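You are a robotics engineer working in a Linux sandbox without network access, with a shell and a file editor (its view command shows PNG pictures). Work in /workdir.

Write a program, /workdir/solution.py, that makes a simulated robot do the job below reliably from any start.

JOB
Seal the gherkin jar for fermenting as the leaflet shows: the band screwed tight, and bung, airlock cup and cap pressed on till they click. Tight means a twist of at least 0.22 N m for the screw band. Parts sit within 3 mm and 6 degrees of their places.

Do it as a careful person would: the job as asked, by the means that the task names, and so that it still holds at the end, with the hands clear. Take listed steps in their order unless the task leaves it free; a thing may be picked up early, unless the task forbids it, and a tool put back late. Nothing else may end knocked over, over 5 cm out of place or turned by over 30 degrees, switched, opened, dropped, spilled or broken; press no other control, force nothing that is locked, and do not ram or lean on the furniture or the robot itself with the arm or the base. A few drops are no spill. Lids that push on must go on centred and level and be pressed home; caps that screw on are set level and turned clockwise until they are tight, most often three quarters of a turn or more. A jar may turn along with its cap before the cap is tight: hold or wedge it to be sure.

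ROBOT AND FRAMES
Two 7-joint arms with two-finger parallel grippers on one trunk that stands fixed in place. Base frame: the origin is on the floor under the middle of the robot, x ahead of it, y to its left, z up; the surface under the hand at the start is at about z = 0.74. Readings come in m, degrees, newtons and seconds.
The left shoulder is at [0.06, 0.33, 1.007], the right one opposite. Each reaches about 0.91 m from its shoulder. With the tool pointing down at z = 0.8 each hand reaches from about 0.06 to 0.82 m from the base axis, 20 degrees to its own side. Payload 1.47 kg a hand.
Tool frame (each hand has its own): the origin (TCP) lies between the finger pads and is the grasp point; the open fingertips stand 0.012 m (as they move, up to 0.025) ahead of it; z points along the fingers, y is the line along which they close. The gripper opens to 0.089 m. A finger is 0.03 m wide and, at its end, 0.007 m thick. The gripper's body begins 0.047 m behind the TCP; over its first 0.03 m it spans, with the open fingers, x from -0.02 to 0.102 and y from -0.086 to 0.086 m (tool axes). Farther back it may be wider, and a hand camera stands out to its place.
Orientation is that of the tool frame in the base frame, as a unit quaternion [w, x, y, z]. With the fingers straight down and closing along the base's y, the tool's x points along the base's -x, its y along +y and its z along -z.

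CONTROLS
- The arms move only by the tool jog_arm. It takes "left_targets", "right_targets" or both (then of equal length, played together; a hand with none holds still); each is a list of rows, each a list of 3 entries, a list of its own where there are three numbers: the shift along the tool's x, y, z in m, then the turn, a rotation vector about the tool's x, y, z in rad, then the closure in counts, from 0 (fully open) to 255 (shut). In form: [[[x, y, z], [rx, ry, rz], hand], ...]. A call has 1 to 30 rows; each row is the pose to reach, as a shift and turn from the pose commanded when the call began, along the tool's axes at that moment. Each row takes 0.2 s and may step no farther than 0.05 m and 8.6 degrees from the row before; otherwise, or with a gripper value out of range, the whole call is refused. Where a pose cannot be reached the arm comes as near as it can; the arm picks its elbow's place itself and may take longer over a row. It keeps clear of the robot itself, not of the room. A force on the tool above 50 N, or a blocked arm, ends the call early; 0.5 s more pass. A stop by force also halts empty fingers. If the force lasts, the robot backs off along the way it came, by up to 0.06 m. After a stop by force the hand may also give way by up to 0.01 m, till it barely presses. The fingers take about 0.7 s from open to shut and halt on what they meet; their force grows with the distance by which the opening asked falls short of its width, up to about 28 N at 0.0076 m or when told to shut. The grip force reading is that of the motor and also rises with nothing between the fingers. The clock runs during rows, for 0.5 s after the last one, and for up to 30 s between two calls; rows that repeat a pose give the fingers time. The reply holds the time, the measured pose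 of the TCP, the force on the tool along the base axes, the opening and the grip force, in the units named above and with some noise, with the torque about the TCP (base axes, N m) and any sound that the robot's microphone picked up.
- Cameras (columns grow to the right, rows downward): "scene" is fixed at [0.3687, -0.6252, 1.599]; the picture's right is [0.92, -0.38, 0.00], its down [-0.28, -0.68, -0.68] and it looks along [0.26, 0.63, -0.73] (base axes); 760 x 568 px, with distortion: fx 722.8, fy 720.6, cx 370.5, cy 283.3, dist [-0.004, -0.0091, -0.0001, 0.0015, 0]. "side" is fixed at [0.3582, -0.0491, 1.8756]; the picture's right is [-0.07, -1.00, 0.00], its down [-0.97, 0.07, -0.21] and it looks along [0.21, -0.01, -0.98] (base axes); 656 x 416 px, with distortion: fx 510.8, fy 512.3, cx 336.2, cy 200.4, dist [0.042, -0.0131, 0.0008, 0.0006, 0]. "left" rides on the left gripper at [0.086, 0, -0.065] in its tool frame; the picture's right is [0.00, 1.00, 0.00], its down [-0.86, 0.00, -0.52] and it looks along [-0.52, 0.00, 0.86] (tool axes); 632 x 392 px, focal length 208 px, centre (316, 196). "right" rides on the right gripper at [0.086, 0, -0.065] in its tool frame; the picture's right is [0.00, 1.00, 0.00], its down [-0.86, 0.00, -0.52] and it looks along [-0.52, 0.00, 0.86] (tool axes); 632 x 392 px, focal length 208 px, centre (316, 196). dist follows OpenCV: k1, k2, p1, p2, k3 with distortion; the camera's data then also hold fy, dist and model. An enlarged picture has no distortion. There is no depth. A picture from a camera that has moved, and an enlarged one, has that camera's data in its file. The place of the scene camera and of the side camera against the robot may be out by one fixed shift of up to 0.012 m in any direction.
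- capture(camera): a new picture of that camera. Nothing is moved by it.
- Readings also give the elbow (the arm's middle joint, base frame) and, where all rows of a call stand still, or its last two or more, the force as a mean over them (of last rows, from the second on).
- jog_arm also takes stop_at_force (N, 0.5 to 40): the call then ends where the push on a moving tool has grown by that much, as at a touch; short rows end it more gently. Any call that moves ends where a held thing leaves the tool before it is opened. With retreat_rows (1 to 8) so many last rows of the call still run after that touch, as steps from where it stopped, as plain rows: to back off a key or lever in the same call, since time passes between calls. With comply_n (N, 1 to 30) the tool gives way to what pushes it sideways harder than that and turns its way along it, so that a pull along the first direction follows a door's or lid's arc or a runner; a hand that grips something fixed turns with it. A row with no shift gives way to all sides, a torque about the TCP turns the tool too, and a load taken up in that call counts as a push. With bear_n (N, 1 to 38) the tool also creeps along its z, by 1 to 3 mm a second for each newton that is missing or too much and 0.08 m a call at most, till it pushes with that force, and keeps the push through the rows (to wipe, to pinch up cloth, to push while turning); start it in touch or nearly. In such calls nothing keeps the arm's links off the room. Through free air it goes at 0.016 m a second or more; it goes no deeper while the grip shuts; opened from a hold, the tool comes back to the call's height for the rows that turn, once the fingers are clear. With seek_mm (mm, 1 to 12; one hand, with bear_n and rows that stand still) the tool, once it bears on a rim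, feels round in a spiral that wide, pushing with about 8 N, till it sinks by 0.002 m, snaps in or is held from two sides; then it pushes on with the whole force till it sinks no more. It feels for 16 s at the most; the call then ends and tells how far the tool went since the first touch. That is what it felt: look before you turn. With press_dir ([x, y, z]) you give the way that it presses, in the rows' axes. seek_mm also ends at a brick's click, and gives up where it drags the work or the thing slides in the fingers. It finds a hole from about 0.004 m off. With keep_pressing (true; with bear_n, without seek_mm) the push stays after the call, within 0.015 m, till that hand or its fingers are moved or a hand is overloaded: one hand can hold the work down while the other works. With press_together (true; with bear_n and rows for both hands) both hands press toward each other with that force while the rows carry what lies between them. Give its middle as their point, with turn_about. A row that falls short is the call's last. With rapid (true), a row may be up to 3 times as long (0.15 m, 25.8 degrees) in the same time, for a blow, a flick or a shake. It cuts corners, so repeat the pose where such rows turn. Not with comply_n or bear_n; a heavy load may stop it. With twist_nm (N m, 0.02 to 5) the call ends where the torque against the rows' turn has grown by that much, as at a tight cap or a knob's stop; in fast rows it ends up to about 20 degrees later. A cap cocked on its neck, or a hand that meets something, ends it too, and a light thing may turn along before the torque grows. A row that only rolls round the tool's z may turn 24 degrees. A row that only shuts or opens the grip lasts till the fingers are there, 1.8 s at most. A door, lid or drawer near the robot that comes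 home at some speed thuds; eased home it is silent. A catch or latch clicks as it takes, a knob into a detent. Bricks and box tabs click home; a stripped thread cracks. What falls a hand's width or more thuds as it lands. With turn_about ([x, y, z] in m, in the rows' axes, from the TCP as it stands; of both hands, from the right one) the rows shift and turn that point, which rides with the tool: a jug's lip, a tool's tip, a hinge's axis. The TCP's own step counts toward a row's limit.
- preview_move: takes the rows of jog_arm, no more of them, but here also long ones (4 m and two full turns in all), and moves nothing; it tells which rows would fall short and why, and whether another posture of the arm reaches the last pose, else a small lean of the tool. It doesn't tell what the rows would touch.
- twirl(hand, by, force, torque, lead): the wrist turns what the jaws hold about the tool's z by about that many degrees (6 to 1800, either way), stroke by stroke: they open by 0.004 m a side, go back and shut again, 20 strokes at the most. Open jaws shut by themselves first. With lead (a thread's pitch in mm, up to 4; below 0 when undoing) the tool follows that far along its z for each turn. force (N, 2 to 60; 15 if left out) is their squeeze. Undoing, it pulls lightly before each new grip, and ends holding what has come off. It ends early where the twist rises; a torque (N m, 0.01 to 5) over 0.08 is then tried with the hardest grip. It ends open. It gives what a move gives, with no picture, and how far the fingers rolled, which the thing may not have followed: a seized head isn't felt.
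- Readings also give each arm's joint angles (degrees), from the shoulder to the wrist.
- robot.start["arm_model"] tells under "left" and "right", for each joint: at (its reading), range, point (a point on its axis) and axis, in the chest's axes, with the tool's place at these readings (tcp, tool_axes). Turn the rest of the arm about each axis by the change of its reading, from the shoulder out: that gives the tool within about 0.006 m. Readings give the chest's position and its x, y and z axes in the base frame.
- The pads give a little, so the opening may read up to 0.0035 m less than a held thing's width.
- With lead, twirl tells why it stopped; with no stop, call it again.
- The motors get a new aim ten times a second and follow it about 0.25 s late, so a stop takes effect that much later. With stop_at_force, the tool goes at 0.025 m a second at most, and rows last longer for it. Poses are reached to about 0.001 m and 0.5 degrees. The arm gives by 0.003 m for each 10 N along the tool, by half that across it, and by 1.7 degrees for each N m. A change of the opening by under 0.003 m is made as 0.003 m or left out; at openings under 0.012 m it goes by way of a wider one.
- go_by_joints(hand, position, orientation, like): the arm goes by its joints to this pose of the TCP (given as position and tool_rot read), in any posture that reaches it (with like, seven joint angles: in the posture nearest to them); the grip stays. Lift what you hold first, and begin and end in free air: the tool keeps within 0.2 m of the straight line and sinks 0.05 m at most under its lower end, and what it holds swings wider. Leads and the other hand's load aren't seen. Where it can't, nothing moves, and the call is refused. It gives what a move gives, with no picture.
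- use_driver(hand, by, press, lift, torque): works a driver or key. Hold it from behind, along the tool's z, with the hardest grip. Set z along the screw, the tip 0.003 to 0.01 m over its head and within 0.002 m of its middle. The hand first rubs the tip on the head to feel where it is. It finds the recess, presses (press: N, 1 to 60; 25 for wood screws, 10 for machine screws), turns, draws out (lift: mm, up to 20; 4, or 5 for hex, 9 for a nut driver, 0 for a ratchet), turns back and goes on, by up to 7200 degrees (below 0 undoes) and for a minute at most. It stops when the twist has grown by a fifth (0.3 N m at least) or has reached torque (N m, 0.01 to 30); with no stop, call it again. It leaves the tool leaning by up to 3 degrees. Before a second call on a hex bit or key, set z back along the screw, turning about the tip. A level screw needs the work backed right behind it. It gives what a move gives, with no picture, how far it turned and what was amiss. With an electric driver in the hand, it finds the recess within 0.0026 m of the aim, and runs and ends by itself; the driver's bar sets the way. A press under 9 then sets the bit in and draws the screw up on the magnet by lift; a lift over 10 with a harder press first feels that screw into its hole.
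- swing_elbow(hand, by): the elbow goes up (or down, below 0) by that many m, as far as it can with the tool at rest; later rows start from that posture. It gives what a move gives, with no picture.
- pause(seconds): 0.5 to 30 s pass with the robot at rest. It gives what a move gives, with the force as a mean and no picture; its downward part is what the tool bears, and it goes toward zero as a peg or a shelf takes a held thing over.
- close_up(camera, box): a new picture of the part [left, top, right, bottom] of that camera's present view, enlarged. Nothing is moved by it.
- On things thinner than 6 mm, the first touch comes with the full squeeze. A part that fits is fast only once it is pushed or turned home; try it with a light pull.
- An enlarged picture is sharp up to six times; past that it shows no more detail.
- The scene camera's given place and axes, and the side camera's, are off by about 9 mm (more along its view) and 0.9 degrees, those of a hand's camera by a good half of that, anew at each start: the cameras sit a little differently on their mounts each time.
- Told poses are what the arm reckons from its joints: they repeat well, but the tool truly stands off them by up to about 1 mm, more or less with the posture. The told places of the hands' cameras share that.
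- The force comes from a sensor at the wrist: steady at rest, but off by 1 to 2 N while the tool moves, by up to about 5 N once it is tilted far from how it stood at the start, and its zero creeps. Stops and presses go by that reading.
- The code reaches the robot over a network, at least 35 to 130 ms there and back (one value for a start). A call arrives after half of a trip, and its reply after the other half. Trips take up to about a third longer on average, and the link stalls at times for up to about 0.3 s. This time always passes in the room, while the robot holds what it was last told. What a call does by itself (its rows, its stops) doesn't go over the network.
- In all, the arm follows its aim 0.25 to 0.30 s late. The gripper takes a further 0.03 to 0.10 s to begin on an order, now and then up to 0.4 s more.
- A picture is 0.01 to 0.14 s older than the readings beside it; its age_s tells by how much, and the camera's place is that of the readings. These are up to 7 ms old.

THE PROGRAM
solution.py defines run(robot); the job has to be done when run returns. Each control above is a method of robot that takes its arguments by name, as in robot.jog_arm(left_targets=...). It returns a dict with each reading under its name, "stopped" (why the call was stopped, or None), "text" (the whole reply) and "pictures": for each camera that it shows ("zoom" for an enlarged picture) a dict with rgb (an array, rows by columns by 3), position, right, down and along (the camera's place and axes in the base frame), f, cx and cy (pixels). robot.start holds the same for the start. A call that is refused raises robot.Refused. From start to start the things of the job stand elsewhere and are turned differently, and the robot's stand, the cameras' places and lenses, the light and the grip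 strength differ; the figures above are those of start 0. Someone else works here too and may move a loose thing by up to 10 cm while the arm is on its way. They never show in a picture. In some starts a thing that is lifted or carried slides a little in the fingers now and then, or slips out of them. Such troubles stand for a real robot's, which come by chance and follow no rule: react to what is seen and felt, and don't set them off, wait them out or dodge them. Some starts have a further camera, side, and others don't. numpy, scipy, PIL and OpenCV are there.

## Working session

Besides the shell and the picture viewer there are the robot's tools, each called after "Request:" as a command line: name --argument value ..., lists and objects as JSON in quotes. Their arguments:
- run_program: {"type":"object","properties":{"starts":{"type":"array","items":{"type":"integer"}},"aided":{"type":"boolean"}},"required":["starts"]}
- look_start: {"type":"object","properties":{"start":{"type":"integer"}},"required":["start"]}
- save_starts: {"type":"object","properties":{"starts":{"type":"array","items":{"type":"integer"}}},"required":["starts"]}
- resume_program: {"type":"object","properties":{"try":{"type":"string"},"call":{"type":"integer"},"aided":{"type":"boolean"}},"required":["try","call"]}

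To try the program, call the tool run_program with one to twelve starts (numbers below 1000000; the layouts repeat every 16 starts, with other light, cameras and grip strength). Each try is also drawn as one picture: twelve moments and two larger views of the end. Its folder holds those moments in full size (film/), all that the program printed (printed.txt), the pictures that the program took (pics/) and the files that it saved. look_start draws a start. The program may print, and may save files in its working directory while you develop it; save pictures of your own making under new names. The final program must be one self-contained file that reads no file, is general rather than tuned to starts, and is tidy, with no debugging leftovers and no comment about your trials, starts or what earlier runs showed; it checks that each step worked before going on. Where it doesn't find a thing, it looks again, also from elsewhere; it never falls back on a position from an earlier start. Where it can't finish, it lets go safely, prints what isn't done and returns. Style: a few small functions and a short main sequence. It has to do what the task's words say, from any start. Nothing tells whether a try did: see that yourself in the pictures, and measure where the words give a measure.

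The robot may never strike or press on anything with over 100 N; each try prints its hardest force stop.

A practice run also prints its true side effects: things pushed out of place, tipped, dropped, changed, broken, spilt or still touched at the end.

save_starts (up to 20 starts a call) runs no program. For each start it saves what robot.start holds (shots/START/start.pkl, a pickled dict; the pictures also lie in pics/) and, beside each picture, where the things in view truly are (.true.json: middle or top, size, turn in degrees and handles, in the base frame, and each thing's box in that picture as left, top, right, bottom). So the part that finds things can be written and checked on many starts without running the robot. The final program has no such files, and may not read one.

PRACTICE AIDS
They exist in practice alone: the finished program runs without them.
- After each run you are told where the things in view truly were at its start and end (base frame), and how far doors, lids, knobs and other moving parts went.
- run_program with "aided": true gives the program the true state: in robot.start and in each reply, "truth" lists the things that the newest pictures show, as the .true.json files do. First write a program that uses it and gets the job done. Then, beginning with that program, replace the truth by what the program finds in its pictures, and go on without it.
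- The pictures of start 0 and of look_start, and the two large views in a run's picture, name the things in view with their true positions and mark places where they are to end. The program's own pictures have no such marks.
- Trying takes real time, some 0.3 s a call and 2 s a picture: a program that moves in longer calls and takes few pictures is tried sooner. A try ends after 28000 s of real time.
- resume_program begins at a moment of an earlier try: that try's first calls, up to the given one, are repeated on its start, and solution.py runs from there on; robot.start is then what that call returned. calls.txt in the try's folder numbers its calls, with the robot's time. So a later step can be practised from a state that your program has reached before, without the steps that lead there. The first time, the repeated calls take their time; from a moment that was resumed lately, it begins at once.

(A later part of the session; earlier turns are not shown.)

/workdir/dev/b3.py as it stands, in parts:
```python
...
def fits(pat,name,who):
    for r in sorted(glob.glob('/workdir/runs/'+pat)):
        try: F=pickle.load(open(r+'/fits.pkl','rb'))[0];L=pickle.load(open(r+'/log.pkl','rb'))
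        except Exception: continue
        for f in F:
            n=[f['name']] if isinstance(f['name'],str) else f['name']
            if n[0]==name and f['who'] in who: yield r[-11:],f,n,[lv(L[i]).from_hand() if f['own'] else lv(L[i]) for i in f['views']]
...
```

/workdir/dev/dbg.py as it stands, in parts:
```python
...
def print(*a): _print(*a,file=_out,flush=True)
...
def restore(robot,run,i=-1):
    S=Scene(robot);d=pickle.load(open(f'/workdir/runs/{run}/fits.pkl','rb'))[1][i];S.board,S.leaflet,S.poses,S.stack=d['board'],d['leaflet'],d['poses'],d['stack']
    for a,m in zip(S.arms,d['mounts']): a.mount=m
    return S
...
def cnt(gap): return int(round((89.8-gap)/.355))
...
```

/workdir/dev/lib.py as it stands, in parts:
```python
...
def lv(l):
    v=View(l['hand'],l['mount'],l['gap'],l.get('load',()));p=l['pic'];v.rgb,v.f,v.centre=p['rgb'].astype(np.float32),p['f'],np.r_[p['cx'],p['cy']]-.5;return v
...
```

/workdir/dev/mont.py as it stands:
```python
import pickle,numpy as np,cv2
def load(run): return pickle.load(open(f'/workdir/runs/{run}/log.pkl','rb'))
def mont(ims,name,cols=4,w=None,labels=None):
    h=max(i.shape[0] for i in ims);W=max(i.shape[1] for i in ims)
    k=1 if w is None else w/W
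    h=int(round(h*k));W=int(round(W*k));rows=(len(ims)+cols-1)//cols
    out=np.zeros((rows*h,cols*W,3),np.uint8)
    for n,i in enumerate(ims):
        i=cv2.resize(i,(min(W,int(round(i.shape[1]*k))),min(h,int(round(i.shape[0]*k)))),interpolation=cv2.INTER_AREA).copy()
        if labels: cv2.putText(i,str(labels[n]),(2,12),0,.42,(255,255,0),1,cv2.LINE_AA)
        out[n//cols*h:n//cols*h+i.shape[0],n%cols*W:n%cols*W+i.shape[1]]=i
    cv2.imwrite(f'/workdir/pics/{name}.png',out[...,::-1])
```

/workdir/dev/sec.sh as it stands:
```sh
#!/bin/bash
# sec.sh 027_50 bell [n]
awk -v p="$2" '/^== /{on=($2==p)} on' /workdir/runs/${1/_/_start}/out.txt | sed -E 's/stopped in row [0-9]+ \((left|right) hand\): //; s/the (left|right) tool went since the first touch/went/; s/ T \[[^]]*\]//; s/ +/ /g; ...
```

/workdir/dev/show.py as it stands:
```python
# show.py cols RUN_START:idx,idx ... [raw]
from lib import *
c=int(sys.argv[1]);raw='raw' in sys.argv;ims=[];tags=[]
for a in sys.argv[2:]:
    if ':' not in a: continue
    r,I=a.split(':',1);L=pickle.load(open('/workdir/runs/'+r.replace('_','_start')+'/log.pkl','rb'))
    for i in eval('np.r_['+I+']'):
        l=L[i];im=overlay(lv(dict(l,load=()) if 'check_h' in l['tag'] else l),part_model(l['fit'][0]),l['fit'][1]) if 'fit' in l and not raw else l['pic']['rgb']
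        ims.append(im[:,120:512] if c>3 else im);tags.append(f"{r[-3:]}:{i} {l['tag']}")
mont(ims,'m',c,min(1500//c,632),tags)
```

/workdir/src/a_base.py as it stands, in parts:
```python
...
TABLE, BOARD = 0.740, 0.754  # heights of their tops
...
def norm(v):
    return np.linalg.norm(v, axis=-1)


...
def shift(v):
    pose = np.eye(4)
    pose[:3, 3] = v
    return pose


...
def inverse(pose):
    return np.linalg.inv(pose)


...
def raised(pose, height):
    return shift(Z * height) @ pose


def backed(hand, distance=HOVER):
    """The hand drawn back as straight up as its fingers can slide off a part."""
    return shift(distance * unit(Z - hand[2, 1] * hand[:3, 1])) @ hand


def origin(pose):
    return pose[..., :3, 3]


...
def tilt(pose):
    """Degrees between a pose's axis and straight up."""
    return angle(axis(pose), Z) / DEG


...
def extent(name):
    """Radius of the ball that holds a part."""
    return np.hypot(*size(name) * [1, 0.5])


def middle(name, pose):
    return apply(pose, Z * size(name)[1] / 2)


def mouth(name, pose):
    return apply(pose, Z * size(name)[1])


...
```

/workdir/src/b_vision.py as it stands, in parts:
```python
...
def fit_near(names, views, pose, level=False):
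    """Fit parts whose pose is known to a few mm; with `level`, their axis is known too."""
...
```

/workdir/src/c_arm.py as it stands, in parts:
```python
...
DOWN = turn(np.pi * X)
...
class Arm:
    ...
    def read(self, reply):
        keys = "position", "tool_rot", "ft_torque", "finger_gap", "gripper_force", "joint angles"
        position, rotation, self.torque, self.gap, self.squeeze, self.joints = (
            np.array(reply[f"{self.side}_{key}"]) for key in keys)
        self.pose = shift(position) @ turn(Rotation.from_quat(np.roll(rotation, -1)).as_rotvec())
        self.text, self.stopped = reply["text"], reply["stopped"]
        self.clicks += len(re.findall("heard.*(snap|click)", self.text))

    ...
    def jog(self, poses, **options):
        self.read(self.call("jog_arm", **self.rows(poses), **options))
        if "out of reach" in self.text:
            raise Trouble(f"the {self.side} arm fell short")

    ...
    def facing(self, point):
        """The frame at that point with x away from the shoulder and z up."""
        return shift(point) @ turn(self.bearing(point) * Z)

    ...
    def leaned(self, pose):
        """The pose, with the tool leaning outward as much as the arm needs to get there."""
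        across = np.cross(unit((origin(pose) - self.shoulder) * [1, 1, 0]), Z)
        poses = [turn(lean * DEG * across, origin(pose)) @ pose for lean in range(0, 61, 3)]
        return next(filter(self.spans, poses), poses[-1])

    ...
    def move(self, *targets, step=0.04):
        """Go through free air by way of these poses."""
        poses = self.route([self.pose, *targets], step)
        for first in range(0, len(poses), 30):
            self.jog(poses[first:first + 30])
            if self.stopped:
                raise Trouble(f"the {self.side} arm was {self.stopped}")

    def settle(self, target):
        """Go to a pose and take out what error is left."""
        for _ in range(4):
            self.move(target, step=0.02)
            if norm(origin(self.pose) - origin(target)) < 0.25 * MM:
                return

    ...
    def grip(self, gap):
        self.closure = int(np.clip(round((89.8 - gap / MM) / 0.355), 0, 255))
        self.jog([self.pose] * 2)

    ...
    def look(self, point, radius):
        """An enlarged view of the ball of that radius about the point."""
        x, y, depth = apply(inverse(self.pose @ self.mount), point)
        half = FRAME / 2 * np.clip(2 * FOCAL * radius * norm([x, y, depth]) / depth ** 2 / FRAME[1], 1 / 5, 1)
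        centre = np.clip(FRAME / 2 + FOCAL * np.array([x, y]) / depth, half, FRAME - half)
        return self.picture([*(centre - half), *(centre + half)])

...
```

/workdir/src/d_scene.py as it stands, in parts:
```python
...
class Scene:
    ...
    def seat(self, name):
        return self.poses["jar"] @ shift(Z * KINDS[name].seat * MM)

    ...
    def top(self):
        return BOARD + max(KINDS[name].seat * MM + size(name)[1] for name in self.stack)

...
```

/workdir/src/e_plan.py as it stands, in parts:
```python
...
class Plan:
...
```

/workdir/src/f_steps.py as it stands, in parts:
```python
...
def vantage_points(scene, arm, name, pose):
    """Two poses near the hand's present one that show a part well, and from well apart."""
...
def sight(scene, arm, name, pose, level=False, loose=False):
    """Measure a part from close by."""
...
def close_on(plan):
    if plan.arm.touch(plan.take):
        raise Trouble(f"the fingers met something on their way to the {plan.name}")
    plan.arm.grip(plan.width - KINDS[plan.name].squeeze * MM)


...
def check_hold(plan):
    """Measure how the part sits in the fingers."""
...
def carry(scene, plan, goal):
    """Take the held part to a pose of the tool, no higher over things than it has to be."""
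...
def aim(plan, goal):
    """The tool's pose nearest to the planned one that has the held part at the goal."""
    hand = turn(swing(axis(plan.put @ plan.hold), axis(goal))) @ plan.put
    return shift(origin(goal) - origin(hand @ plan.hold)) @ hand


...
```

```bash
cd /workdir; dev/sec.sh 040_116 seal 40; for s in 112 114 115 118 119 120 121 122 123 124 125; do dev/sec.sh 040_$s seal 60 | grep "press<press_home" | cut -c1-100; done; dev/sec.sh 040_115 weight 30
```

```text
== seal state 1 t 237.2
PLAN seal ((0, 40), 0.0045000000000000005) left pitch 40 w 10 hold [-16.7 21.2 28.8] to [0.57 0.02 0.9 ] lean/twist [(23, -139), (40, -1)]
 #46 sight jar [565.5 22.3 829. ] d [-0.1 0.2 -0. ] tilt 0.0 da 0.0 sh 0.68
 #48 sight seal [474.4 235.5 753.1] d [-0.4 0.6 0.3] tilt 23.1 da 0.6 sh 0.95
272 grip l [477.3 220. 785. ] F [-1. 0.5 -1.1] gap 0.0076 22.8 []
 #50 check_hold seal [-14.3 22. 25.2] d [-0.8 0.8 0.2] tilt 140.1 da 0.5 sh 0.98
 #51 check_hold seal [-14.2 21.8 25. ] d [ 0.2 -0.1 -0.1] tilt 140.5 da 0.5 sh 0.99
286 touch<lower_in left 9.0 l [571.8 43.1 936.6] F [-1.3 0.4 -0.6] gap 0.0076 23.3 ['touch']
325 touch<press_home left 9.3 l [565.8 22.7 935.8] F [-0.2 0.1 -0.1] gap 0.0361 0.1 ['touch']
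326 press<press_home left -4.4 l [567.3 22.3 931.4] F [-1.1 1.1 1.7] gap 0.0361 0.3 ['stops so far: 1, the hardest at 75 N', 'the force on the tool passed its limit at 75
 #52 sight seal [564.3 23.8 902.4] d [-1.3 1.3 0.4] tilt 0.5 da 0.5 sh 0.96
 TRUE [('seal', [0.564, 0.024, 0.902], 4.0, 0), ('jar', [0.564, 0.024, 0.829], -89.0, 0)]
290 press<press_home left -5.9 l [592.1 54.9 931.1] F [-8.2 4.2 36.1] gap 0.0384 7.9 []
292 press<press_home left 0.6 l [592.4 55.3 931.7] F [ 0.4 -0.5 1.2] gap 0.0356 0.1 ['the held thing
416 press<press_home left -5.9 l [592.4 39.7 931. ] F [-7.1 4.6 36.8] gap 0.038 7.4 []
417 press<press_home left 0.4 l [592.3 40.1 931.4] F [0.1 0.2 0. ] gap 0.0365 0.0 ['the held thing l
412 press<press_home left -5.3 r [591.1 -63.5 930.3] F [-7.8 -4.1 37.1] gap 0.0384 8.0 []
414 press<press_home left 0.6 r [590.6 -64.3 930.9] F [0.9 0.8 1. ] gap 0.0357 0.1 ['the held thing 
303 press<press_home left -6.4 l [591.7 40.5 930.7] F [-6.3 4.5 37. ] gap 0.0388 8.0 []
305 press<press_home left 0.7 l [591.3 41.1 931.4] F [0.1 0.3 0.9] gap 0.0357 0.1 ['the held thing l
377 press<press_home left -6.1 l [609.9 69.6 930.2] F [-7.2 2.7 35.5] gap 0.0376 8.3 []
378 press<press_home left 1.2 l [609.5 68.5 931.4] F [ 0.2 -0.1 -0.8] gap 0.0388 0.0 ['the held thin
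313 press<press_home left -6.3 l [587.1 129.5 930.8] F [-8.8 3.5 36.7] gap 0.038 8.0 []
314 press<press_home left 0.4 l [586.8 129.9 931.2] F [-0.7 0.4 1.1] gap 0.0353 0.0 ['the held thing
320 press<press_home left -5.9 l [613.4 3.9 931.3] F [-6.9 3.4 36. ] gap 0.0355 7.6 []
322 press<press_home left 0.5 l [613.6 4.3 931.8] F [0.2 0.4 0.3] gap 0.0355 0.0 ['the held thing le
477 press<press_home left -5.9 r [630.6 -40.8 930.8] F [-6.6 -3.4 36. ] gap 0.038 8.2 []
479 press<press_home left 0.8 r [631. -40.9 931.6] F [-0.1 -0.2 0.8] gap 0.0352 0.1 ['the held thing
421 press<press_home left -5.9 l [586.9 102.9 930.9] F [-5.9 3.5 35.5] gap 0.0387 8.5 []
423 press<press_home left 0.5 l [586.2 103.2 931.4] F [0.5 0.1 1.3] gap 0.0355 0.6 ['the held thing 
402 press<press_home left -6.8 r [639.2 -73. 929.7] F [-5.3 -3.6 35.5] gap 0.0392 7.4 []
404 press<press_home left 1.1 r [638.7 -73.2 930.8] F [ 0.2 -0.6 1.1] gap 0.036 0.4 ['the held thing
316 press<press_home left -6.7 l [597.2 119.1 931. ] F [-10.1 4. 37.4] gap 0.0385 8.4 []
318 press<press_home left 0.9 l [597.1 119.3 931.9] F [-0.1 -0.4 1.1] gap 0.0356 0.8 ['the held thin
== weight state 0 t 119.2
PLAN jar ((0, 60),) left pitch 40 w 57 hold [-88.7 -0. 117. ] to [ 0.59 -0.06 0.75] lean/twist [(26, 3), (40, -3)]
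 #32 sight jar [765.9 50.5 822.8] d [-0. -0. -1.1] tilt 15.8 da 0.3 sh 0.69
142 grip l [779.3 52.9 896.8] F [0.2 0.1 3. ] gap 0.052 28.2 []
 #34 sight jar [594.3 -69.8 828.1] d [ 3.1 -6.1 -0.9] tilt 2.7 da 2.7 sh 0.26
 TRUE [('weight', [0.447, 0.006, 0.751], 169.0, 0), ('jar', [0.609, -0.076, 0.829], -31.0, 0)]
weight: the jar isn't where it should be
 #36 sightings jar [600.2 -71.6 845.9] d [ 7.2 -5.6 8.2] tilt 2.9 da 2.6 sh 0.31
 #44 inspect jar [608.5 -75.2 829.1] d [ 0. 0. -0.1] tilt 0.2 da 0.0 sh 0.64
 #46 sightings weight [445.9 5.1 750.5] d [ 0.1 -0.3 -0.9] tilt 0.9 da 0.4 sh 0.70
== weight state 1 t 222.8
PLAN jar ((0, 60),) right pitch 0 w 57 hold [ 0. -0. 151.8] to [ 0.59 -0.06 0.75] lean/twist [(0, -5), (0, 3)]
 #48 sight jar [609.4 -75.3 829.5] d [ 0.8 -0.1 0.4] tilt 0.2 da 0.0 sh 0.60
247 grip r [609.9 -75.4 907.4] F [1. 1.4 0.1] gap 0.052 27.8 []
 #50 sight jar [591.4 -64.5 829.1] d [ 0.2 -0.8 0.1] tilt 0.2 da 0.2 sh 0.65
PLAN weight ((0, 10), 0.0) right pitch 0 w 14 hold [ 0. -0. 42.3] to [ 0.59 -0.06 0.88] lean/twist [(1, -1), (0, 3)]
 #52 sight jar [591.1 -64.3 829. ] d [-0.2 0. 0. ] tilt 0.0 da 0.0 sh 0.64
 #54 sight weight [446.9 6. 751.7] d [0.9 0.9 1.1] tilt 0.9 da 0.0 sh 0.96
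287 grip r [447.2 5.7 782.4] F [0.5 0.3 0.2] gap 0.0136 20.1 []
 #56 check_hold weight [-0.4 -0. 31.1] d [-0.4 -0. 0.3] tilt 179.8 da 0.2 sh 0.94
 #57 check_hold weight [-0.3 -0. 31. ] d [ 0.1 -0. -0.1] tilt 179.6 da 0.2 sh 0.94
303 touch<lower_in left 2.6 r [591.5 -64.6 920.1] F [0.1 0.1 0.6] gap 0.0136 20.2 ['touch']
 #58 sight weight [590.8 -64.4 888.8] d [-0.4 -0.1 -0.7] tilt 0.4 da 0.4 sh 0.92
 TRUE [('weight', [0.591, -0.065, 0.889], 160.0, 0), ('jar', [0.591, -0.065, 0.829], -21.0, 0)]
```

```bash
cd /workdir/dev; cat lib.py; cat st3.py; for s in 112 122 119 121; do ../dev/sec.sh 040_$s bell 40; done
```

```text
import sys,glob,pickle,time;sys.path.insert(0,'/workdir/dev')
from mont import *
for f in sorted(glob.glob('/workdir/src/*.py')): exec(compile(open(f).read(),f,'exec'))
np.set_printoptions(precision=4,suppress=True,linewidth=170)
def overlay(view,model,pose):
    im=np.clip(view.rgb,0,255).astype(np.uint8);P,T=model(view,pose)
    if len(P):
      n,o,u=match(view,P,T)
      for q,oo,uu in zip(view.project(P),o,u): cv2.circle(im,tuple(int(v) for v in np.rint(q*16)),14,(0,255,0) if abs(oo)<1.3 and uu<2.2 else (255,0,255),-1,cv2.LINE_AA,4)
    return im
def camT(p):
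    T=np.eye(4);u,_,v=np.linalg.svd(np.stack([p['right'],p['down'],p['along']],1));T[:3,:3]=u@v;T[:3,3]=p['position'];return T
def oldview(l,mount):
    H=np.eye(4);H[:3,:3]=camT(l['pic'])[:3,:3]@CAMERA_MOUNT[:3,:3].T;H[:3,3]=l['p'];return View(l['pic'],H,mount,l['gap'])
NAMES={'gherkin jar':'jar','pickle weight':'weight','rubber jar seal':'seal','holed jar lid':'lid','screw band':'band','rubber bung':'bung','airlock cup':'cup','airlock bell':'bell','airlock cap':'cap'}
def lv(l):
    v=View(l['hand'],l['mount'],l['gap'],l.get('load',()));p=l['pic'];v.rgb,v.f,v.centre=p['rgb'].astype(np.float32),p['f'],np.r_[p['cx'],p['cy']]-.5;return v
import json
def true_layout(s):
    T={}
    for c in ('scene','side','left','right'): T.update({NAMES.get(t['name'],t['name'].split()[-1]):t for t in json.load(open(f'/workdir/shots/{s%16}/pics/000_{c}.true.json'))['things']})
    return T
class FakeRobot:
    Refused=KeyError
    def pause(s,**k): return {**{f'{a}_{b}':v for a,y in (('left',.43),('right',-.43)) for b,v in dict(position=[.35,y,1.08],tool_rot=[0,1,0,0],wrist_force=[0,0,0],ft_torque=[0,0,0],finger_gap=.089,gripper_force=0,**{'joint angles':[0,-25,0,125,0,80,0]}).items()},'text':'','stopped':None}
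    def preview_move(s,**k): return {'text':'every row is in reach'}
def scene_of(run,i=-1):
    r=sorted(glob.glob('/workdir/runs/'+run.replace('_','_start')))[-1];d=pickle.load(open(r+'/fits.pkl','rb'))[1][i]
    S=Scene(FakeRobot());S.board,S.leaflet,S.poses,S.stack=d['board'],d['leaflet'],d['poses'],d['stack'];S.use=lambda a:None;return S
import re,glob,sys,numpy as np,collections
R=collections.defaultdict(list);H=collections.defaultdict(list);G=collections.defaultdict(list)
for f in sorted(sum((glob.glob(f'/workdir/runs/{n}*/out.txt') for n in sys.argv[1:]),[])):
    part=None;L=open(f).read().split('\n')
    for i,l in enumerate(L):
        if l.startswith('== '): part=l.split()[1]
        m=re.match(r'\s+#\d+ sight (\w+) \[(.*?)\] d \[(.*?)\] tilt (\S+) .* sh ([\d.]+)',l)
        if m and m[1]==part and float(m[2].split()[2])>850: R[part].append((float(m[5]),float(m[3].split()[2]),float(m[4]),np.hypot(*map(float,m[3].split()[:2]))))
        m=re.match(r'\s+#\d+ check_hold (\w+) .* sh ([\d.]+)',l)
        if m: H[m[1]].append(float(m[2]))
        m=re.match(r'\d+ grip .* gap (\S+) (\S+)',l)
        if m and 'check_hold' in L[i+1]: G[part].append(float(m[2]))
for k in R:
    v=np.array(R[k]);print(k,len(v),'sh',np.sort(v[:,0])[:4],'dz',np.sort(v[:,1])[[0,1,-2,-1]],'tilt',np.sort(v[:,2])[-3:],'xy',np.sort(v[:,3])[-3:].round(1),'hold',np.sort(H[k])[:3],'F',min(G[k]))
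== bell state 8 t 951.0
PLAN bell ((0, 20), 0.026000000000000002) right pitch 10 w 22 hold [-9.8 -0. 53.1] to [0.6 0.06 0.95] lean/twist [(10, -5), (10, 4)]
 #133 sight cup [595.7 55.4 956.6] d [0.1 0. 0.6] tilt 0.7 da 0.7 sh 0.70
 #135 sight bell [ 718.4 -155.7 777.3] d [-0.9 -0.6 -0.2] tilt 0.1 da 0.0 sh 0.97
981 grip r [ 718.3 -154.7 808.7] F [-0.6 0.4 1.6] gap 0.022 21.9 []
 #137 check_hold bell [-6.5 0. 30.6] d [-0.7 0. 0.1] tilt 170.0 da 0.0 sh 0.94
 #138 check_hold bell [-6.4 0. 30.4] d [ 0.1 0. -0.2] tilt 170.2 da 0.3 sh 0.94
995 touch<lower_in left 27.3 r [ 596.3 57.4 1024.3] F [-0.1 0.1 2.2] gap 0.0216 21.4 ['touch']
 #139 sight bell [594.4 57.4 969.2] d [-0.9 1.7 0.2] tilt 0.6 da 0.6 sh 0.95
 TRUE [('bell', [0.594, 0.058, 0.969], 84.0, 0), ('jar', [0.594, 0.055, 0.829], 86.0, 0)]
== bell state 7 t 986.7
PLAN bell ((0, 20), 0.026000000000000002) right pitch 10 w 22 hold [-9.8 -0. 53.1] to [ 0.63 -0.04 0.95] lean/twist [(10, -1), (10, 3)]
 #126 sight cup [631.6 -39.4 955.5] d [-0.4 -0.3 -0.5] tilt 0.3 da 0.3 sh 0.72
 #128 sight bell [ 780.3 -317. 776.5] d [ 0.4 -0.3 -1.3] tilt 0.2 da 0.0 sh 0.96
1018 grip r [ 780.8 -317. 807.3] F [-0.1 0.1 0.9] gap 0.0215 28.0 ['stops so far: 1, the hardest at 50 N']
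 #130 check_hold bell [-6.2 0. 30. ] d [-0.4 0. -0.4] tilt 169.9 da 0.1 sh 0.97
 #131 check_hold bell [-6. 0. 29.9] d [ 0.2 0. -0.1] tilt 170.0 da 0.0 sh 0.93
1033 touch<lower_in left 27.8 r [ 632.3 -38.8 1024.3] F [-0.4 0. 1.3] gap 0.0215 27.9 ['stops so far: 1, the hardest at 50 N', 'touch']
 #132 sight bell [629.8 -36.6 969.1] d [-1.7 2.6 0.1] tilt 0.2 da 0.2 sh 0.92
 TRUE [('bell', [0.63, -0.037, 0.969], 72.0, 0), ('jar', [0.632, -0.039, 0.829], -158.0, 0)]
== bell state 6 t 848.3
PLAN bell ((0, 20), 0.026000000000000002) right pitch 10 w 22 hold [-9.8 -0. 53.1] to [0.61 0.07 0.95] lean/twist [(10, 2), (10, 4)]
 #100 sight cup [612.9 69.4 956.9] d [0.3 0.5 0.9] tilt 0.4 da 0.4 sh 0.83
 #102 sight bell [ 724.1 -241.1 777.9] d [ 0.5 -1. -1.4] tilt 0.2 da 0.0 sh 0.96
884 grip r [ 723.9 -241. 808.1] F [ 0.1 0.9 -0.4] gap 0.0217 27.3 []
 #104 check_hold bell [-5.6 0.1 30.4] d [ 0.2 0.1 -0. ] tilt 169.6 da 0.5 sh 0.94
 #105 check_hold bell [-5.4 0.1 30.2] d [ 0.2 -0. -0.2] tilt 169.7 da 0.0 sh 0.95
900 touch<lower_in left 27.8 r [ 612.9 70. 1024.5] F [-0.3 0.8 0.1] gap 0.0217 27.5 ['touch']
 #106 sight bell [610.6 69.6 970.2] d [-2.1 0. 1.2] tilt 0.0 da 0.0 sh 0.85
 TRUE [('bell', [0.61, 0.07, 0.969], -36.0, 0), ('jar', [0.612, 0.07, 0.829], -90.0, 0)]
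== bell state 8 t 1027.0
PLAN bell ((0, 20), 0.026000000000000002) right pitch 10 w 22 hold [-9.8 -0. 53.1] to [0.62 0.01 0.95] lean/twist [(10, -2), (10, -1)]
 #133 sight cup [615.8 6.2 956.1] d [-0.2 -0.2 0.1] tilt 0.2 da 0.2 sh 0.78
 #135 sight bell [ 736.3 -304.1 777.6] d [-0.3 -0.5 0.6] tilt 0.1 da 0.0 sh 0.95
1058 grip r [ 736.4 -304.2 808.2] F [ 0.3 -0.1 0.4] gap 0.0213 27.6 ['stops so far: 1, the hardest at 50 N']
 #137 check_hold bell [-5.6 0.1 30.5] d [0.2 0.1 0. ] tilt 169.9 da 0.3 sh 0.97
 #138 check_hold bell [-5.3 0.1 30.3] d [ 0.2 0. -0.2] tilt 169.9 da 0.0 sh 0.96
1073 touch<lower_in left 27.7 r [ 615.5 5.7 1024.5] F [0.3 0. 0.9] gap 0.0213 27.9 ['stops so far: 1, the hardest at 50 N', 'touch']
 #139 sight bell [615.2 6.5 970. ] d [-0.7 0.2 1. ] tilt 0.5 da 0.5 sh 0.97
 TRUE [('bell', [0.615, 0.006, 0.969], -73.0, 0), ('jar', [0.615, 0.006, 0.829], 166.0, 0)]
```

```bash
cd /workdir/dev; cat > /tmp/m.py <<'EOF'
from lib import *
from multiprocessing import Pool
def job(r):
    try: F=pickle.load(open(r+'/fits.pkl','rb'))[0];L=pickle.load(open(r+'/log.pkl','rb'))
    except Exception: return ''
    f=[f for f in F if f['name']==['bell'] and f['who']=='sight' and f['pose'][2,3]>.93]
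    if not f: return ''
    f=f[-1];V=[lv(L[n]) for n in f['views']]
    b=fit_near(['bell'],V,f['pose']);c=fit_near(['cup'],V,shift([*f['pose'][:2,3],BOARD+.161]),level=True)
    d=(mouth('bell',b.pose)-mouth('cup',c.pose))*1e3
    o=open(r+'/out.txt').read();pl=re.findall(r'(?:PLAN|PASS) bell.*',o)[-1];tr=re.findall(r"TRUE \[\('bell', (\[.*?\]).*'jar', (\[.*?\])",o)
    t=(np.array(eval(tr[-1][0]))-eval(tr[-1][1]))[:2]*1e3 if tr else None
    return f"{r[-12:]} {d.round(1)} {norm(d[:2]):.1f} sh {b.share:.2f} {c.share:.2f} true {t} "+pl[:4]+' '+' '.join(re.findall(r'(?:left|right) pitch \d+',pl))
for s in Pool(2).imap(job,sorted(glob.glob('/workdir/runs/040*')+glob.glob('/workdir/runs/036*')+glob.glob('/workdir/runs/034*'))): s and print(s)
EOF
PYTHONPATH=. python /tmp/m.py; cd ..; python dev/show.py 2 040_122:132,133,126,127 raw
```

```text
Traceback (most recent call last):
  File "/tmp/m.py", line 1, in <module>
    from lib import *
  File "/workdir/dev/lib.py", line 2, in <module>
    from mont import *
  File "/workdir/dev/mont.py", line 1, in <module>
    import pickle,numpy as np,cv2
ModuleNotFoundError: No module named 'cv2'
```

View /workdir/pics/m.png

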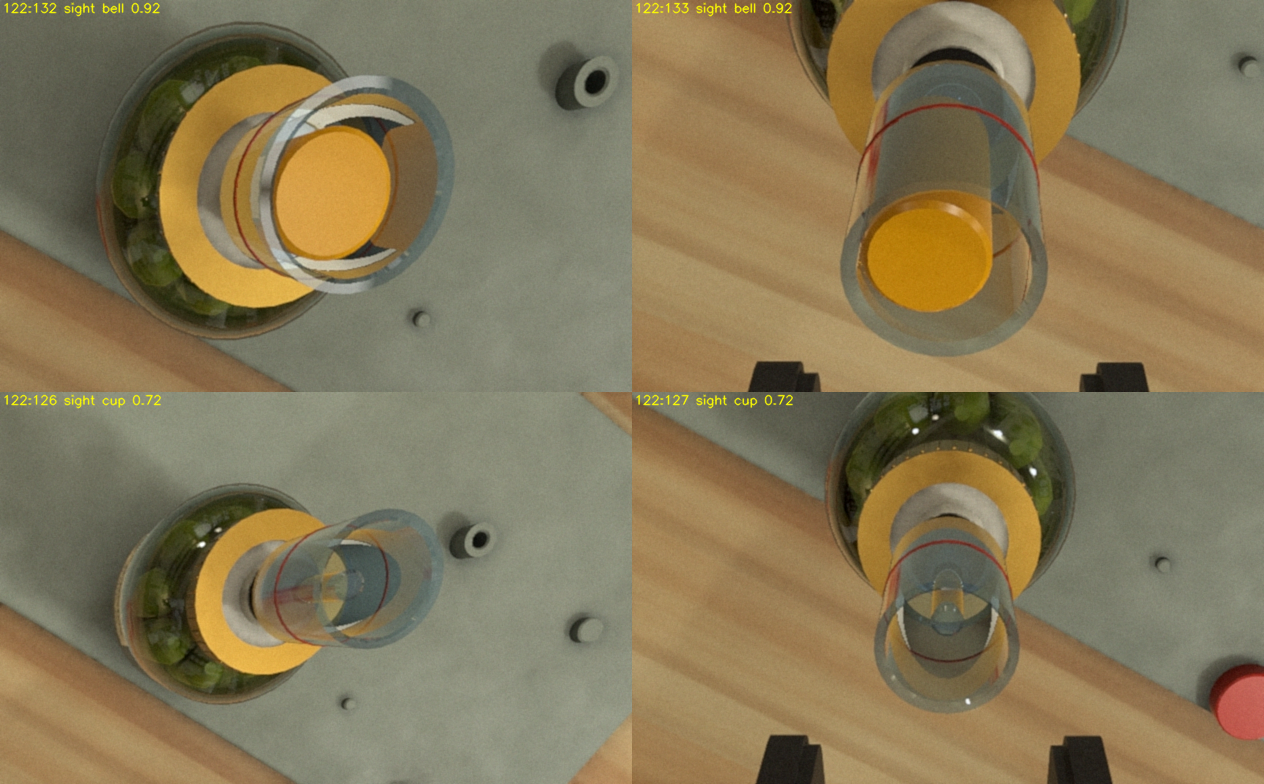

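```bash
cd /workdir/dev; cp /tmp/m.py bello.py; python bello.py
```

```text
/034_start72 [-0.2  1.  -5. ] 1.0 sh 0.88 0.73 true [0. 0.] PLAN left pitch 0
/034_start80 [-0.4  1.4 -5. ] 1.4 sh 0.97 0.77 true [-1.  2.] PLAN left pitch 0
/034_start81 [ 1.1 -0.7 -4.9] 1.3 sh 0.95 0.76 true [ 1. -1.] PLAN right pitch 0
/034_start82 [-1.2  1.  -5. ] 1.6 sh 0.96 0.74 true [-1.  1.] PLAN left pitch 0
/034_start85 [-0.4  0.6 -4.8] 0.7 sh 0.93 0.77 true [0. 1.] PLAN right pitch 0
/034_start87 [-0.3  0.7 -4.1] 0.8 sh 0.91 0.67 true [1. 1.] PLAN left pitch 0
/034_start88 [ 0.2 -0.6 -4.7] 0.6 sh 0.89 0.72 true [ 1. -1.] PLAN left pitch 0
/034_start90 [ 0.9 -1.6 -4.3] 1.8 sh 0.90 0.67 true [ 0. -2.] PLAN right pitch 0
036_start100 [ 0.7  0.6 -4.2] 0.9 sh 0.97 0.71 true [1. 1.] PLAN right pitch 0
036_start102 [ 0.3 -2.  -4.8] 2.0 sh 0.94 0.78 true [ 0. -3.] PLAN right pitch 10
036_start104 [-0.3  1.3 -4.8] 1.3 sh 0.91 0.73 true [0. 0.] PLAN right pitch 20
036_start105 [-1.2 -0.8 -5.4] 1.4 sh 0.89 0.67 true [-1.  1.] PLAN right pitch 0
036_start108 [-2.2  0.1 -5.2] 2.2 sh 0.93 0.71 true [-1.  0.] PASS right pitch 90
036_start109 [-1.2  1.4 -4.9] 1.8 sh 0.99 0.79 true [0. 1.] PLAN right pitch 20
036_start110 [ 0.7  0.7 -4.9] 1.0 sh 0.96 0.78 true [1. 2.] PLAN right pitch 0
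036_start111 [ 0.   0.6 -4.9] 0.6 sh 0.96 0.73 true [ 1. -1.] PLAN right pitch 10
/036_start96 [-2.5  2.2 -5. ] 3.3 sh 0.96 0.73 true [-2.  2.] PLAN right pitch 10
/036_start99 [-1.6  1.1 -4.8] 2.0 sh 0.95 0.72 true [-1.  1.] PLAN right pitch 0
040_start112 [-0.7  1.9 -5. ] 2.0 sh 0.97 0.71 true [0. 3.] PLAN right pitch 10
040_start114 [ 0.2  1.  -4.9] 1.0 sh 0.94 0.76 true [1. 1.] PLAN right pitch 10
040_start115 [ 0.1  0.7 -5.1] 0.7 sh 0.82 0.65 true [1. 1.] PLAN right pitch 0
040_start116 [-0.7 -1.  -4.7] 1.3 sh 0.96 0.71 true [ 0. -2.] PLAN right pitch 0
040_start118 [ 1.4  0.7 -4.8] 1.5 sh 0.89 0.80 true [1. 0.] PLAN right pitch 10
040_start119 [-2.2  0.8 -4.3] 2.3 sh 0.85 0.69 true [-2.  0.] PLAN right pitch 10
040_start120 [ 1.3  0.2 -4.6] 1.3 sh 0.89 0.67 true [1. 0.] PLAN right pitch 20
040_start121 [-0.9  0.3 -4.8] 1.0 sh 0.97 0.76 true [0. 0.] PLAN right pitch 10
040_start122 [-2.1  2.3 -4.8] 3.1 sh 0.92 0.79 true [-2.  2.] PLAN right pitch 10
040_start123 [ 1.2  0.7 -4.8] 1.4 sh 0.92 0.76 true [1. 0.] PASS right pitch 90
040_start124 [ 0.  -0.  -4.5] 0.0 sh 0.95 0.70 true [1. 0.] PASS right pitch 90
040_start125 [ 0.5 -0.3 -4.8] 0.6 sh 0.93 0.75 true [ 0. -1.] PLAN right pitch 20
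```

```bash
cd /workdir; awk '$2>1026 && $2<1045' runs/040_start122/calls.txt; cat dev/x0.py; cat mk.sh; ls dev; dev/sec.sh 036_96 bell
```

```text
711 1026.4 s jog_arm
712 1027.2 s jog_arm
713 1028.0 s jog_arm
714 1028.7 s jog_arm
715 1032.9 s jog_arm
716 1034.3 s jog_arm
717 1035.5 s jog_arm
718 1037.1 s jog_arm
719 1038.1 s jog_arm
720 1038.2 s preview_move
721 1039.7 s jog_arm
722 1039.8 s close_up
723 1041.2 s jog_arm
724 1041.2 s close_up
725 1042.0 s jog_arm
def leave(S,P,extra=.008):
    A=P.arm;A.grip(KINDS[P.name].width*MM+extra);say(A,'opened');S.stack.append(P.name);A.move(backed(A.pose,.03),step=.01);A.move(aloft(S,A,P.put));A.park();STATES.append(state(S));tsay(A.robot,*S.stack[-2:],'jar')
def bring(S,n):
    find(S,n);P=plan_move(S,n,S.seat(n),KINDS[n].lean,KINDS[n].drop*MM)
    try: take(S,P)
    except Trouble as e:
        print(e);P.arm.move(aloft(S,P.arm,P.take));return bring(S,n)
    say(P.arm,'taken');g=bring_over(S,P);say(P.arm,'hover');print('  goal',(origin(g)*1e3).round(1));return P,P.arm,g

def watch(S,B,z):
    J=origin(S.poses['jar']);Rr=turn(-B.sign*65*DEG*Z)@DOWN@turn(90*DEG*Y);B.move(shift(np.array([*J[:2],z])-axis(Rr)*.14-Z*.07)@Rr)
    return lambda r=.045: B.look(np.array([*J[:2],z]),r)
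def press(A,force,n=2,**k):
    A.jog([A.pose]*n,bear_n=force,press_dir=(-Z@A.pose[:3,:3]).tolist(),**k)
def hz(A,g): print('   above goal',((origin(A.pose)-origin(g))*1e3).round(1))
#!/bin/bash
cd /workdir; cat src/*.py ${1:+dev/x0.py dev/$1.py} dev/dbg.py > solution.py; python -m pyflakes solution.py 2>/dev/null | grep -v redefinition
aims.py
b1.py
b2.py
b3.py
b4.py
base0.py
bello.py
boards.pkl
cal.pkl
cal.py
cal2.pkl
cal2.py
dbg.py
e1.py
e2.py
e3.py
e4.py
e5.py
e6.py
e7.py
e8.py
f1.pkl
f1.py
f2.pkl
f2.py
f3.py
g1.py
g2.py
g3.py
g4.py
g5.py
holds.py
j1.py
j2.py
j3.py
last.py
lib.py
map.py
mont.py
pick.py
prof.py
sec.sh
show.py
st1.py
st2.py
st3.py
sub.py
sv.py
tr.sh
x0.py
x1.py
x2.py
x3.py
x4.py
x5.py
x6.py
x7.py
x8.py
x9.py
== bell state 7 t 874.1
PLAN bell ((0, 20), 0.026000000000000002) right pitch 10 w 22 hold [-9.8 -0. 53.1] to [0.6 0.05 0.95] lean/twist [(10, -5), (10, 5)]
 #104 sight cup [598.5 52.4 955.3] d [-1.4 -0.3 -0.7] tilt 0.3 da 0.3 sh 0.84
 #106 sight bell [ 717.8 -154.7 776.9] d [-0.4 -0.6 -1.2] tilt 0.1 da 0.0 sh 0.98
911 grip r [ 718.4 -154.8 808. ] F [-0.2 0.2 0.8] gap 0.022 27.2 []
 #108 check_hold bell [-6.6 -0. 30.9] d [-0.8 -0. 0.5] tilt 170.1 da 0.3 sh 0.95
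 #109 check_hold bell [-6.5 -0. 30.9] d [ 0.1 -0. -0.1] tilt 170.2 da 0.1 sh 0.94
927 touch<lower_in left 26.0 r [ 599.3 53.7 1023.5] F [-0.5 0.6 1.5] gap 0.022 27.9 ['touch']
 #110 sight bell [597.6 54.3 968.6] d [-0.7 1.8 -0.4] tilt 0.6 da 0.6 sh 0.96
 TRUE [('bell', [0.596, 0.054, 0.969], 91.0, 0), ('jar', [0.598, 0.052, 0.829], 84.0, 0)]
```

```bash
cd /workdir; cat > dev/x1.py <<'EOF'
VAR='back'
def bell_off(S):
    A=S.arms[0];seat=S.seat('bell')
    A.move(A.leaned(A.facing([*seat[:2,3],S.top()+.07])@DOWN));h=A.pose;V=[]
    for spot in vantage_points(S,A,'bell',seat):
        A.move(h,spot);V.append(A.look(middle('bell',seat),extent('bell')+.01))
    A.move(h)
    b=fit_near(['bell'],V,seat);c=fit_near(['cup'],V,S.seat('cup'),level=True)
    d=mouth('bell',b.pose)-mouth('cup',c.pose);_print(VAR,(d*1e3).round(1),round(norm(d[:2])*1e3,1),round(tilt(b.pose),1));return b.pose,c.pose
def run(robot):
    S=restore(robot,'040_start122',7);A=S.arms[0];A.closure=cnt(13)
    if VAR=='back':
        A.jog([raised(A.pose,.001)]*2);A.grip(.0228)
    if VAR=='two':
        A.grip(.0197);A.grip(.0228)
    if VAR=='both':
        A.jog([raised(A.pose,.001)]*2);A.grip(.0197);A.grip(.0228)
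    if VAR=='same': A.grip(.0228)
    _print(A.gap)
    A.grip(.03);A.move(backed(A.pose),step=.01);S.stack.append('bell');bell_off(S)
EOF
./mk.sh x1
```

```text
(no output)
```

Request:
resume_program --try "040_start122" --call 715

```text
start 122: the program ran to its end; ended at 1046 s after 13 calls; force stops 1, the hardest at 50 N; side effects: none; picture: runs/041_start122/film.png
truly, at the start (base frame, m): gherkin jar middle [0.689, -0.211, 0.829], turned -178.0 degrees; pickle weight middle [0.668, 0.129, 0.765], turned -122.0 degrees; rubber jar seal middle [0.564, 0.038, 0.754], turned -20.0 degrees; holed jar lid middle [0.754, 0.171, 0.764], turned 125.0 degrees; airlock bell middle [0.78, -0.317, 0.777], turned 47.0 degrees; screw band middle [0.791, 0.277, 0.759], turned -57.0 degrees; rubber bung middle [0.598, -0.116, 0.764], turned 178.0 degrees; airlock cup middle [0.859, 0.081, 0.759], turned 101.0 degrees; airlock cap middle [0.594, -0.25, 0.761], turned 151.0 degrees
truly, at the end (base frame, m): gherkin jar middle [0.632, -0.039, 0.829], turned -158.0 degrees; pickle weight middle [0.632, -0.039, 0.889], turned -142.0 degrees; rubber jar seal middle [0.632, -0.039, 0.902], turned 67.0 degrees; holed jar lid middle [0.632, -0.039, 0.911], turned 105.0 degrees; airlock bell middle [0.631, -0.039, 0.969], turned 73.0 degrees; screw band middle [0.632, -0.039, 0.903], turned 37.0 degrees; rubber bung middle [0.632, -0.039, 0.921], turned -104.0 degrees; airlock cup middle [0.632, -0.039, 0.956], turned 43.0 degrees; airlock cap middle [0.594, -0.25, 0.761], turned 151.0 degrees; pickling board middle [0.705, -0.035, 0.755], turned -90.0 degrees
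0.0225
back [-1.   0.1 -4.8] 1.0 0.1
```

```bash
cd /workdir; sed -i "s/^VAR=.*/VAR='same'/" dev/x1.py; ./mk.sh x1
```

```text
(no output)
```

Request:
resume_program --try "040_start122" --call 715

```text
start 122: the program ran to its end; ended at 1045 s after 12 calls; force stops 0; side effects: none; picture: runs/042_start122/film.png
truly, at the start (base frame, m): gherkin jar middle [0.689, -0.211, 0.829], turned -178.0 degrees; pickle weight middle [0.668, 0.129, 0.765], turned -122.0 degrees; rubber jar seal middle [0.564, 0.038, 0.754], turned -20.0 degrees; holed jar lid middle [0.754, 0.171, 0.764], turned 125.0 degrees; airlock bell middle [0.78, -0.317, 0.777], turned 47.0 degrees; screw band middle [0.791, 0.277, 0.759], turned -57.0 degrees; rubber bung middle [0.598, -0.116, 0.764], turned 178.0 degrees; airlock cup middle [0.859, 0.081, 0.759], turned 101.0 degrees; airlock cap middle [0.594, -0.25, 0.761], turned 151.0 degrees
truly, at the end (base frame, m): gherkin jar middle [0.632, -0.039, 0.829], turned -158.0 degrees; holed jar lid middle [0.632, -0.039, 0.911], turned 105.0 degrees; airlock bell middle [0.631, -0.039, 0.969], turned 73.0 degrees; screw band middle [0.632, -0.039, 0.903], turned 37.0 degrees; rubber bung middle [0.632, -0.039, 0.921], turned -104.0 degrees; airlock cup middle [0.632, -0.039, 0.956], turned 43.0 degrees; airlock cap middle [0.594, -0.25, 0.761], turned 151.0 degrees; pickling board middle [0.705, -0.035, 0.755], turned -90.0 degrees
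0.0225
same [-1.  -0.1 -4.8] 1.0 0.1
```

```bash
cd /workdir; sed -i "s/^VAR=.*/VAR='both'/" dev/x1.py; ./mk.sh x1
```

```text
(no output)
```

Request:
resume_program --try "040_start122" --call 715

```text
start 122: the program ran to its end; ended at 1047 s after 14 calls; force stops 0; side effects: none; picture: runs/043_start122/film.png
truly, at the start (base frame, m): gherkin jar middle [0.689, -0.211, 0.829], turned -178.0 degrees; pickle weight middle [0.668, 0.129, 0.765], turned -122.0 degrees; rubber jar seal middle [0.564, 0.038, 0.754], turned -20.0 degrees; holed jar lid middle [0.754, 0.171, 0.764], turned 125.0 degrees; airlock bell middle [0.78, -0.317, 0.777], turned 47.0 degrees; screw band middle [0.791, 0.277, 0.759], turned -57.0 degrees; rubber bung middle [0.598, -0.116, 0.764], turned 178.0 degrees; airlock cup middle [0.859, 0.081, 0.759], turned 101.0 degrees; airlock cap middle [0.594, -0.25, 0.761], turned 151.0 degrees
truly, at the end (base frame, m): gherkin jar middle [0.632, -0.039, 0.829], turned -158.0 degrees; holed jar lid middle [0.632, -0.039, 0.911], turned 105.0 degrees; airlock bell middle [0.631, -0.039, 0.969], turned 73.0 degrees; screw band middle [0.632, -0.039, 0.903], turned 37.0 degrees; rubber bung middle [0.632, -0.039, 0.921], turned -104.0 degrees; airlock cup middle [0.632, -0.039, 0.956], turned 43.0 degrees; airlock cap middle [0.594, -0.25, 0.761], turned 151.0 degrees; pickling board middle [0.705, -0.035, 0.755], turned -90.0 degrees
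0.0235
both [-1.   0.  -4.9] 1.0 0.1
```

```bash
cd /workdir; python - <<'EOF'
s=open('dev/x1.py').read()
s=s.replace("def run(robot):\n","def run(robot):\n    if VAR=='now':\n        _print({k:robot.start['right_'+k] for k in ('position','wrist_force','finger_gap')});r=robot.jog_arm(right_targets=[[[0,0,0],[0,0,0],cnt(22.8)]]*2);_print(r['right_finger_gap'],r['t']);r=robot.jog_arm(right_targets=[[[0,0,0],[0,0,0],cnt(30)]]*2)\n")
s=s.replace("VAR='both'","VAR='now'",1)
open('dev/x1.py','w').write(s)
EOF
./mk.sh x1
```

```text
(no output)
```

Request:
resume_program --try "040_start122" --call 715

```text
start 122: the program ran to its end; ended at 1046 s after 13 calls; force stops 0; side effects: none; picture: runs/044_start122/film.png
truly, at the start (base frame, m): gherkin jar middle [0.689, -0.211, 0.829], turned -178.0 degrees; pickle weight middle [0.668, 0.129, 0.765], turned -122.0 degrees; rubber jar seal middle [0.564, 0.038, 0.754], turned -20.0 degrees; holed jar lid middle [0.754, 0.171, 0.764], turned 125.0 degrees; airlock bell middle [0.78, -0.317, 0.777], turned 47.0 degrees; screw band middle [0.791, 0.277, 0.759], turned -57.0 degrees; rubber bung middle [0.598, -0.116, 0.764], turned 178.0 degrees; airlock cup middle [0.859, 0.081, 0.759], turned 101.0 degrees; airlock cap middle [0.594, -0.25, 0.761], turned 151.0 degrees
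truly, at the end (base frame, m): gherkin jar middle [0.632, -0.039, 0.829], turned -158.0 degrees; holed jar lid middle [0.632, -0.039, 0.911], turned 105.0 degrees; airlock bell middle [0.631, -0.039, 0.969], turned 73.0 degrees; screw band middle [0.632, -0.039, 0.903], turned 37.0 degrees; rubber bung middle [0.632, -0.039, 0.921], turned -104.0 degrees; airlock cup middle [0.632, -0.039, 0.956], turned 43.0 degrees; airlock cap middle [0.594, -0.25, 0.761], turned 151.0 degrees; pickling board middle [0.705, -0.035, 0.755], turned -90.0 degrees
{'position': [0.6318, -0.0389, 1.0242], 'wrist_force': [0.0, 0.0, 1.2], 'finger_gap': 0.0215}
0.0225 1035.0
0.0305
now [-1.1  0.2 -4.7] 1.1 0.1
```

```bash
cd /workdir; cat > dev/x2.py <<'EOF'
def run(robot):
    S=restore(robot,'040_start122',7);A=S.arms[0];A.closure=cnt(13)
    A.move(raised(A.pose,.06))
    hold=inverse(A.pose)@shift([.6316,-.0394,.946+.025+.06])
    P=Plan('bell',A,10,.022,hold,A.pose,A.pose);check_hold(P)
    spot=shift([.62,-.24,BOARD]);S.poses.pop('cap');spot=shift([.66,-.3,BOARD])
    P.put=aim(P,spot);carry(S,P,raised(P.put,.04))
    for var in ['one','two','wide']*5:
        check_hold(P);A.settle(raised(aim(P,spot),.025));pre=A.pose@P.hold
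        if var=='one': A.grip(.0228)
        if var=='two': A.grip(.0197);A.grip(.0228)
        g=A.gap;A.grip(.033);A.move(backed(A.pose,.02),step=.01)
        f=sight(S,A,'bell',spot,level=True)
        d=(origin(f.pose)-origin(pre))*[1,1,0]@A.pose[:3,:3];_print(var,g,(d[:2]*1e3).round(1),round(f.share,2),round(tilt(pre),1))
        P.hold=hold;P.take=aim(P,f.pose);A.settle(backed(P.take,.03));close_on(P);A.move(backed(A.pose,.035),step=.01)
EOF
./mk.sh x2
```

```text
(no output)
```

Request:
resume_program --try "040_start122" --call 715

```text
start 122: the program ran to its end; ended at 1058 s after 22 calls; force stops 0; side effects: none; picture: runs/045_start122/film.png
truly, at the start (base frame, m): gherkin jar middle [0.689, -0.211, 0.829], turned -178.0 degrees; pickle weight middle [0.668, 0.129, 0.765], turned -122.0 degrees; rubber jar seal middle [0.564, 0.038, 0.754], turned -20.0 degrees; holed jar lid middle [0.754, 0.171, 0.764], turned 125.0 degrees; airlock bell middle [0.78, -0.317, 0.777], turned 47.0 degrees; screw band middle [0.791, 0.277, 0.759], turned -57.0 degrees; rubber bung middle [0.598, -0.116, 0.764], turned 178.0 degrees; airlock cup middle [0.859, 0.081, 0.759], turned 101.0 degrees; airlock cap middle [0.594, -0.25, 0.761], turned 151.0 degrees
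truly, at the end (base frame, m): gherkin jar middle [0.632, -0.039, 0.829], turned -158.0 degrees; holed jar lid middle [0.632, -0.039, 0.911], turned 105.0 degrees; airlock bell middle [0.661, -0.299, 0.777], turned 73.0 degrees; screw band middle [0.632, -0.039, 0.903], turned 37.0 degrees; rubber bung middle [0.632, -0.039, 0.921], turned -104.0 degrees; airlock cup middle [0.632, -0.039, 0.956], turned 43.0 degrees; airlock cap middle [0.594, -0.25, 0.761], turned 151.0 degrees; pickling board middle [0.705, -0.035, 0.755], turned -90.0 degrees; fermenting jar leaflet middle [0.968, -0.291, 0.873], turned -86.0 degrees
one 0.0225 [1.2 0.5] 0.93 0.4
e "solution.py", line 571, in touch
    raise Trouble(f"the {self.side} hand lost what it held")
<run_path>.Trouble: the right hand lost what it held
```

```bash
cd /workdir; sed -i 's/g=A.gap;A.grip(.033)/A.load=();g=A.gap;A.grip(.033)/' dev/x2.py; ./mk.sh x2
```

```text
(no output)
```

Request:
resume_program --try "040_start122" --call 715

```text
start 122: the program ran to its end; ended at 1088 s after 56 calls; force stops 0; side effects: none; picture: runs/046_start122/film.png
truly, at the start (base frame, m): gherkin jar middle [0.689, -0.211, 0.829], turned -178.0 degrees; pickle weight middle [0.668, 0.129, 0.765], turned -122.0 degrees; rubber jar seal middle [0.564, 0.038, 0.754], turned -20.0 degrees; holed jar lid middle [0.754, 0.171, 0.764], turned 125.0 degrees; airlock bell middle [0.78, -0.317, 0.777], turned 47.0 degrees; screw band middle [0.791, 0.277, 0.759], turned -57.0 degrees; rubber bung middle [0.598, -0.116, 0.764], turned 178.0 degrees; airlock cup middle [0.859, 0.081, 0.759], turned 101.0 degrees; airlock cap middle [0.594, -0.25, 0.761], turned 151.0 degrees
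truly, at the end (base frame, m): gherkin jar middle [0.632, -0.039, 0.829], turned -158.0 degrees; holed jar lid middle [0.632, -0.039, 0.911], turned 105.0 degrees; airlock bell middle [0.635, -0.278, 0.765], turned 48.0 degrees; screw band middle [0.632, -0.039, 0.903], turned 37.0 degrees; rubber bung middle [0.632, -0.039, 0.921], turned -104.0 degrees; airlock cup middle [0.632, -0.039, 0.956], turned 43.0 degrees; airlock cap middle [0.594, -0.25, 0.761], turned 151.0 degrees; pickling board middle [0.705, -0.035, 0.755], turned -90.0 degrees; fermenting jar leaflet middle [0.968, -0.291, 0.873], turned -86.0 degrees
one 0.0225 [ 0.3 -0.8] 0.97 0.5
two 0.0235 [ 0.3 -0. ] 0.97 0.2
le "solution.py", line 1086, in sight
    raise Trouble(f"the {name} isn't where it should be")
<run_path>.Trouble: the bell isn't where it should be
```

```bash
cd /workdir; sed -i "s/\['one','two','wide'\]\*5/['two']*8+['one']*8/" dev/x2.py; ./mk.sh x2
```

```text
(no output)
```

Request:
resume_program --try "040_start122" --call 715

```text
start 122: the program ran to its end; ended at 1138 s after 107 calls; force stops 0; side effects: none; picture: runs/047_start122/film.png
truly, at the start (base frame, m): gherkin jar middle [0.689, -0.211, 0.829], turned -178.0 degrees; pickle weight middle [0.668, 0.129, 0.765], turned -122.0 degrees; rubber jar seal middle [0.564, 0.038, 0.754], turned -20.0 degrees; holed jar lid middle [0.754, 0.171, 0.764], turned 125.0 degrees; airlock bell middle [0.78, -0.317, 0.777], turned 47.0 degrees; screw band middle [0.791, 0.277, 0.759], turned -57.0 degrees; rubber bung middle [0.598, -0.116, 0.764], turned 178.0 degrees; airlock cup middle [0.859, 0.081, 0.759], turned 101.0 degrees; airlock cap middle [0.594, -0.25, 0.761], turned 151.0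 degrees
truly, at the end (base frame, m): gherkin jar middle [0.632, -0.039, 0.829], turned -158.0 degrees; holed jar lid middle [0.632, -0.039, 0.911], turned 105.0 degrees; airlock bell middle [0.64, -0.275, 0.765], turned 40.0 degrees; screw band middle [0.632, -0.039, 0.903], turned 37.0 degrees; rubber bung middle [0.632, -0.039, 0.921], turned -104.0 degrees; airlock cup middle [0.632, -0.039, 0.956], turned 43.0 degrees; airlock cap middle [0.594, -0.25, 0.761], turned 151.0 degrees; pickling board middle [0.705, -0.035, 0.755], turned -90.0 degrees; fermenting jar leaflet middle [0.968, -0.291, 0.873], turned -86.0 degrees
two 0.0235 [ 0.8 -0.4] 0.91 0.2
two 0.0227 [ 0.2 -0.2] 0.97 0.1
two 0.0235 [ 0.7 -0.4] 0.98 0.2
two 0.0235 [ 0.1 -0. ] 0.98 0.1
le "solution.py", line 1086, in sight
    raise Trouble(f"the {name} isn't where it should be")
<run_path>.Trouble: the bell isn't where it should be
```

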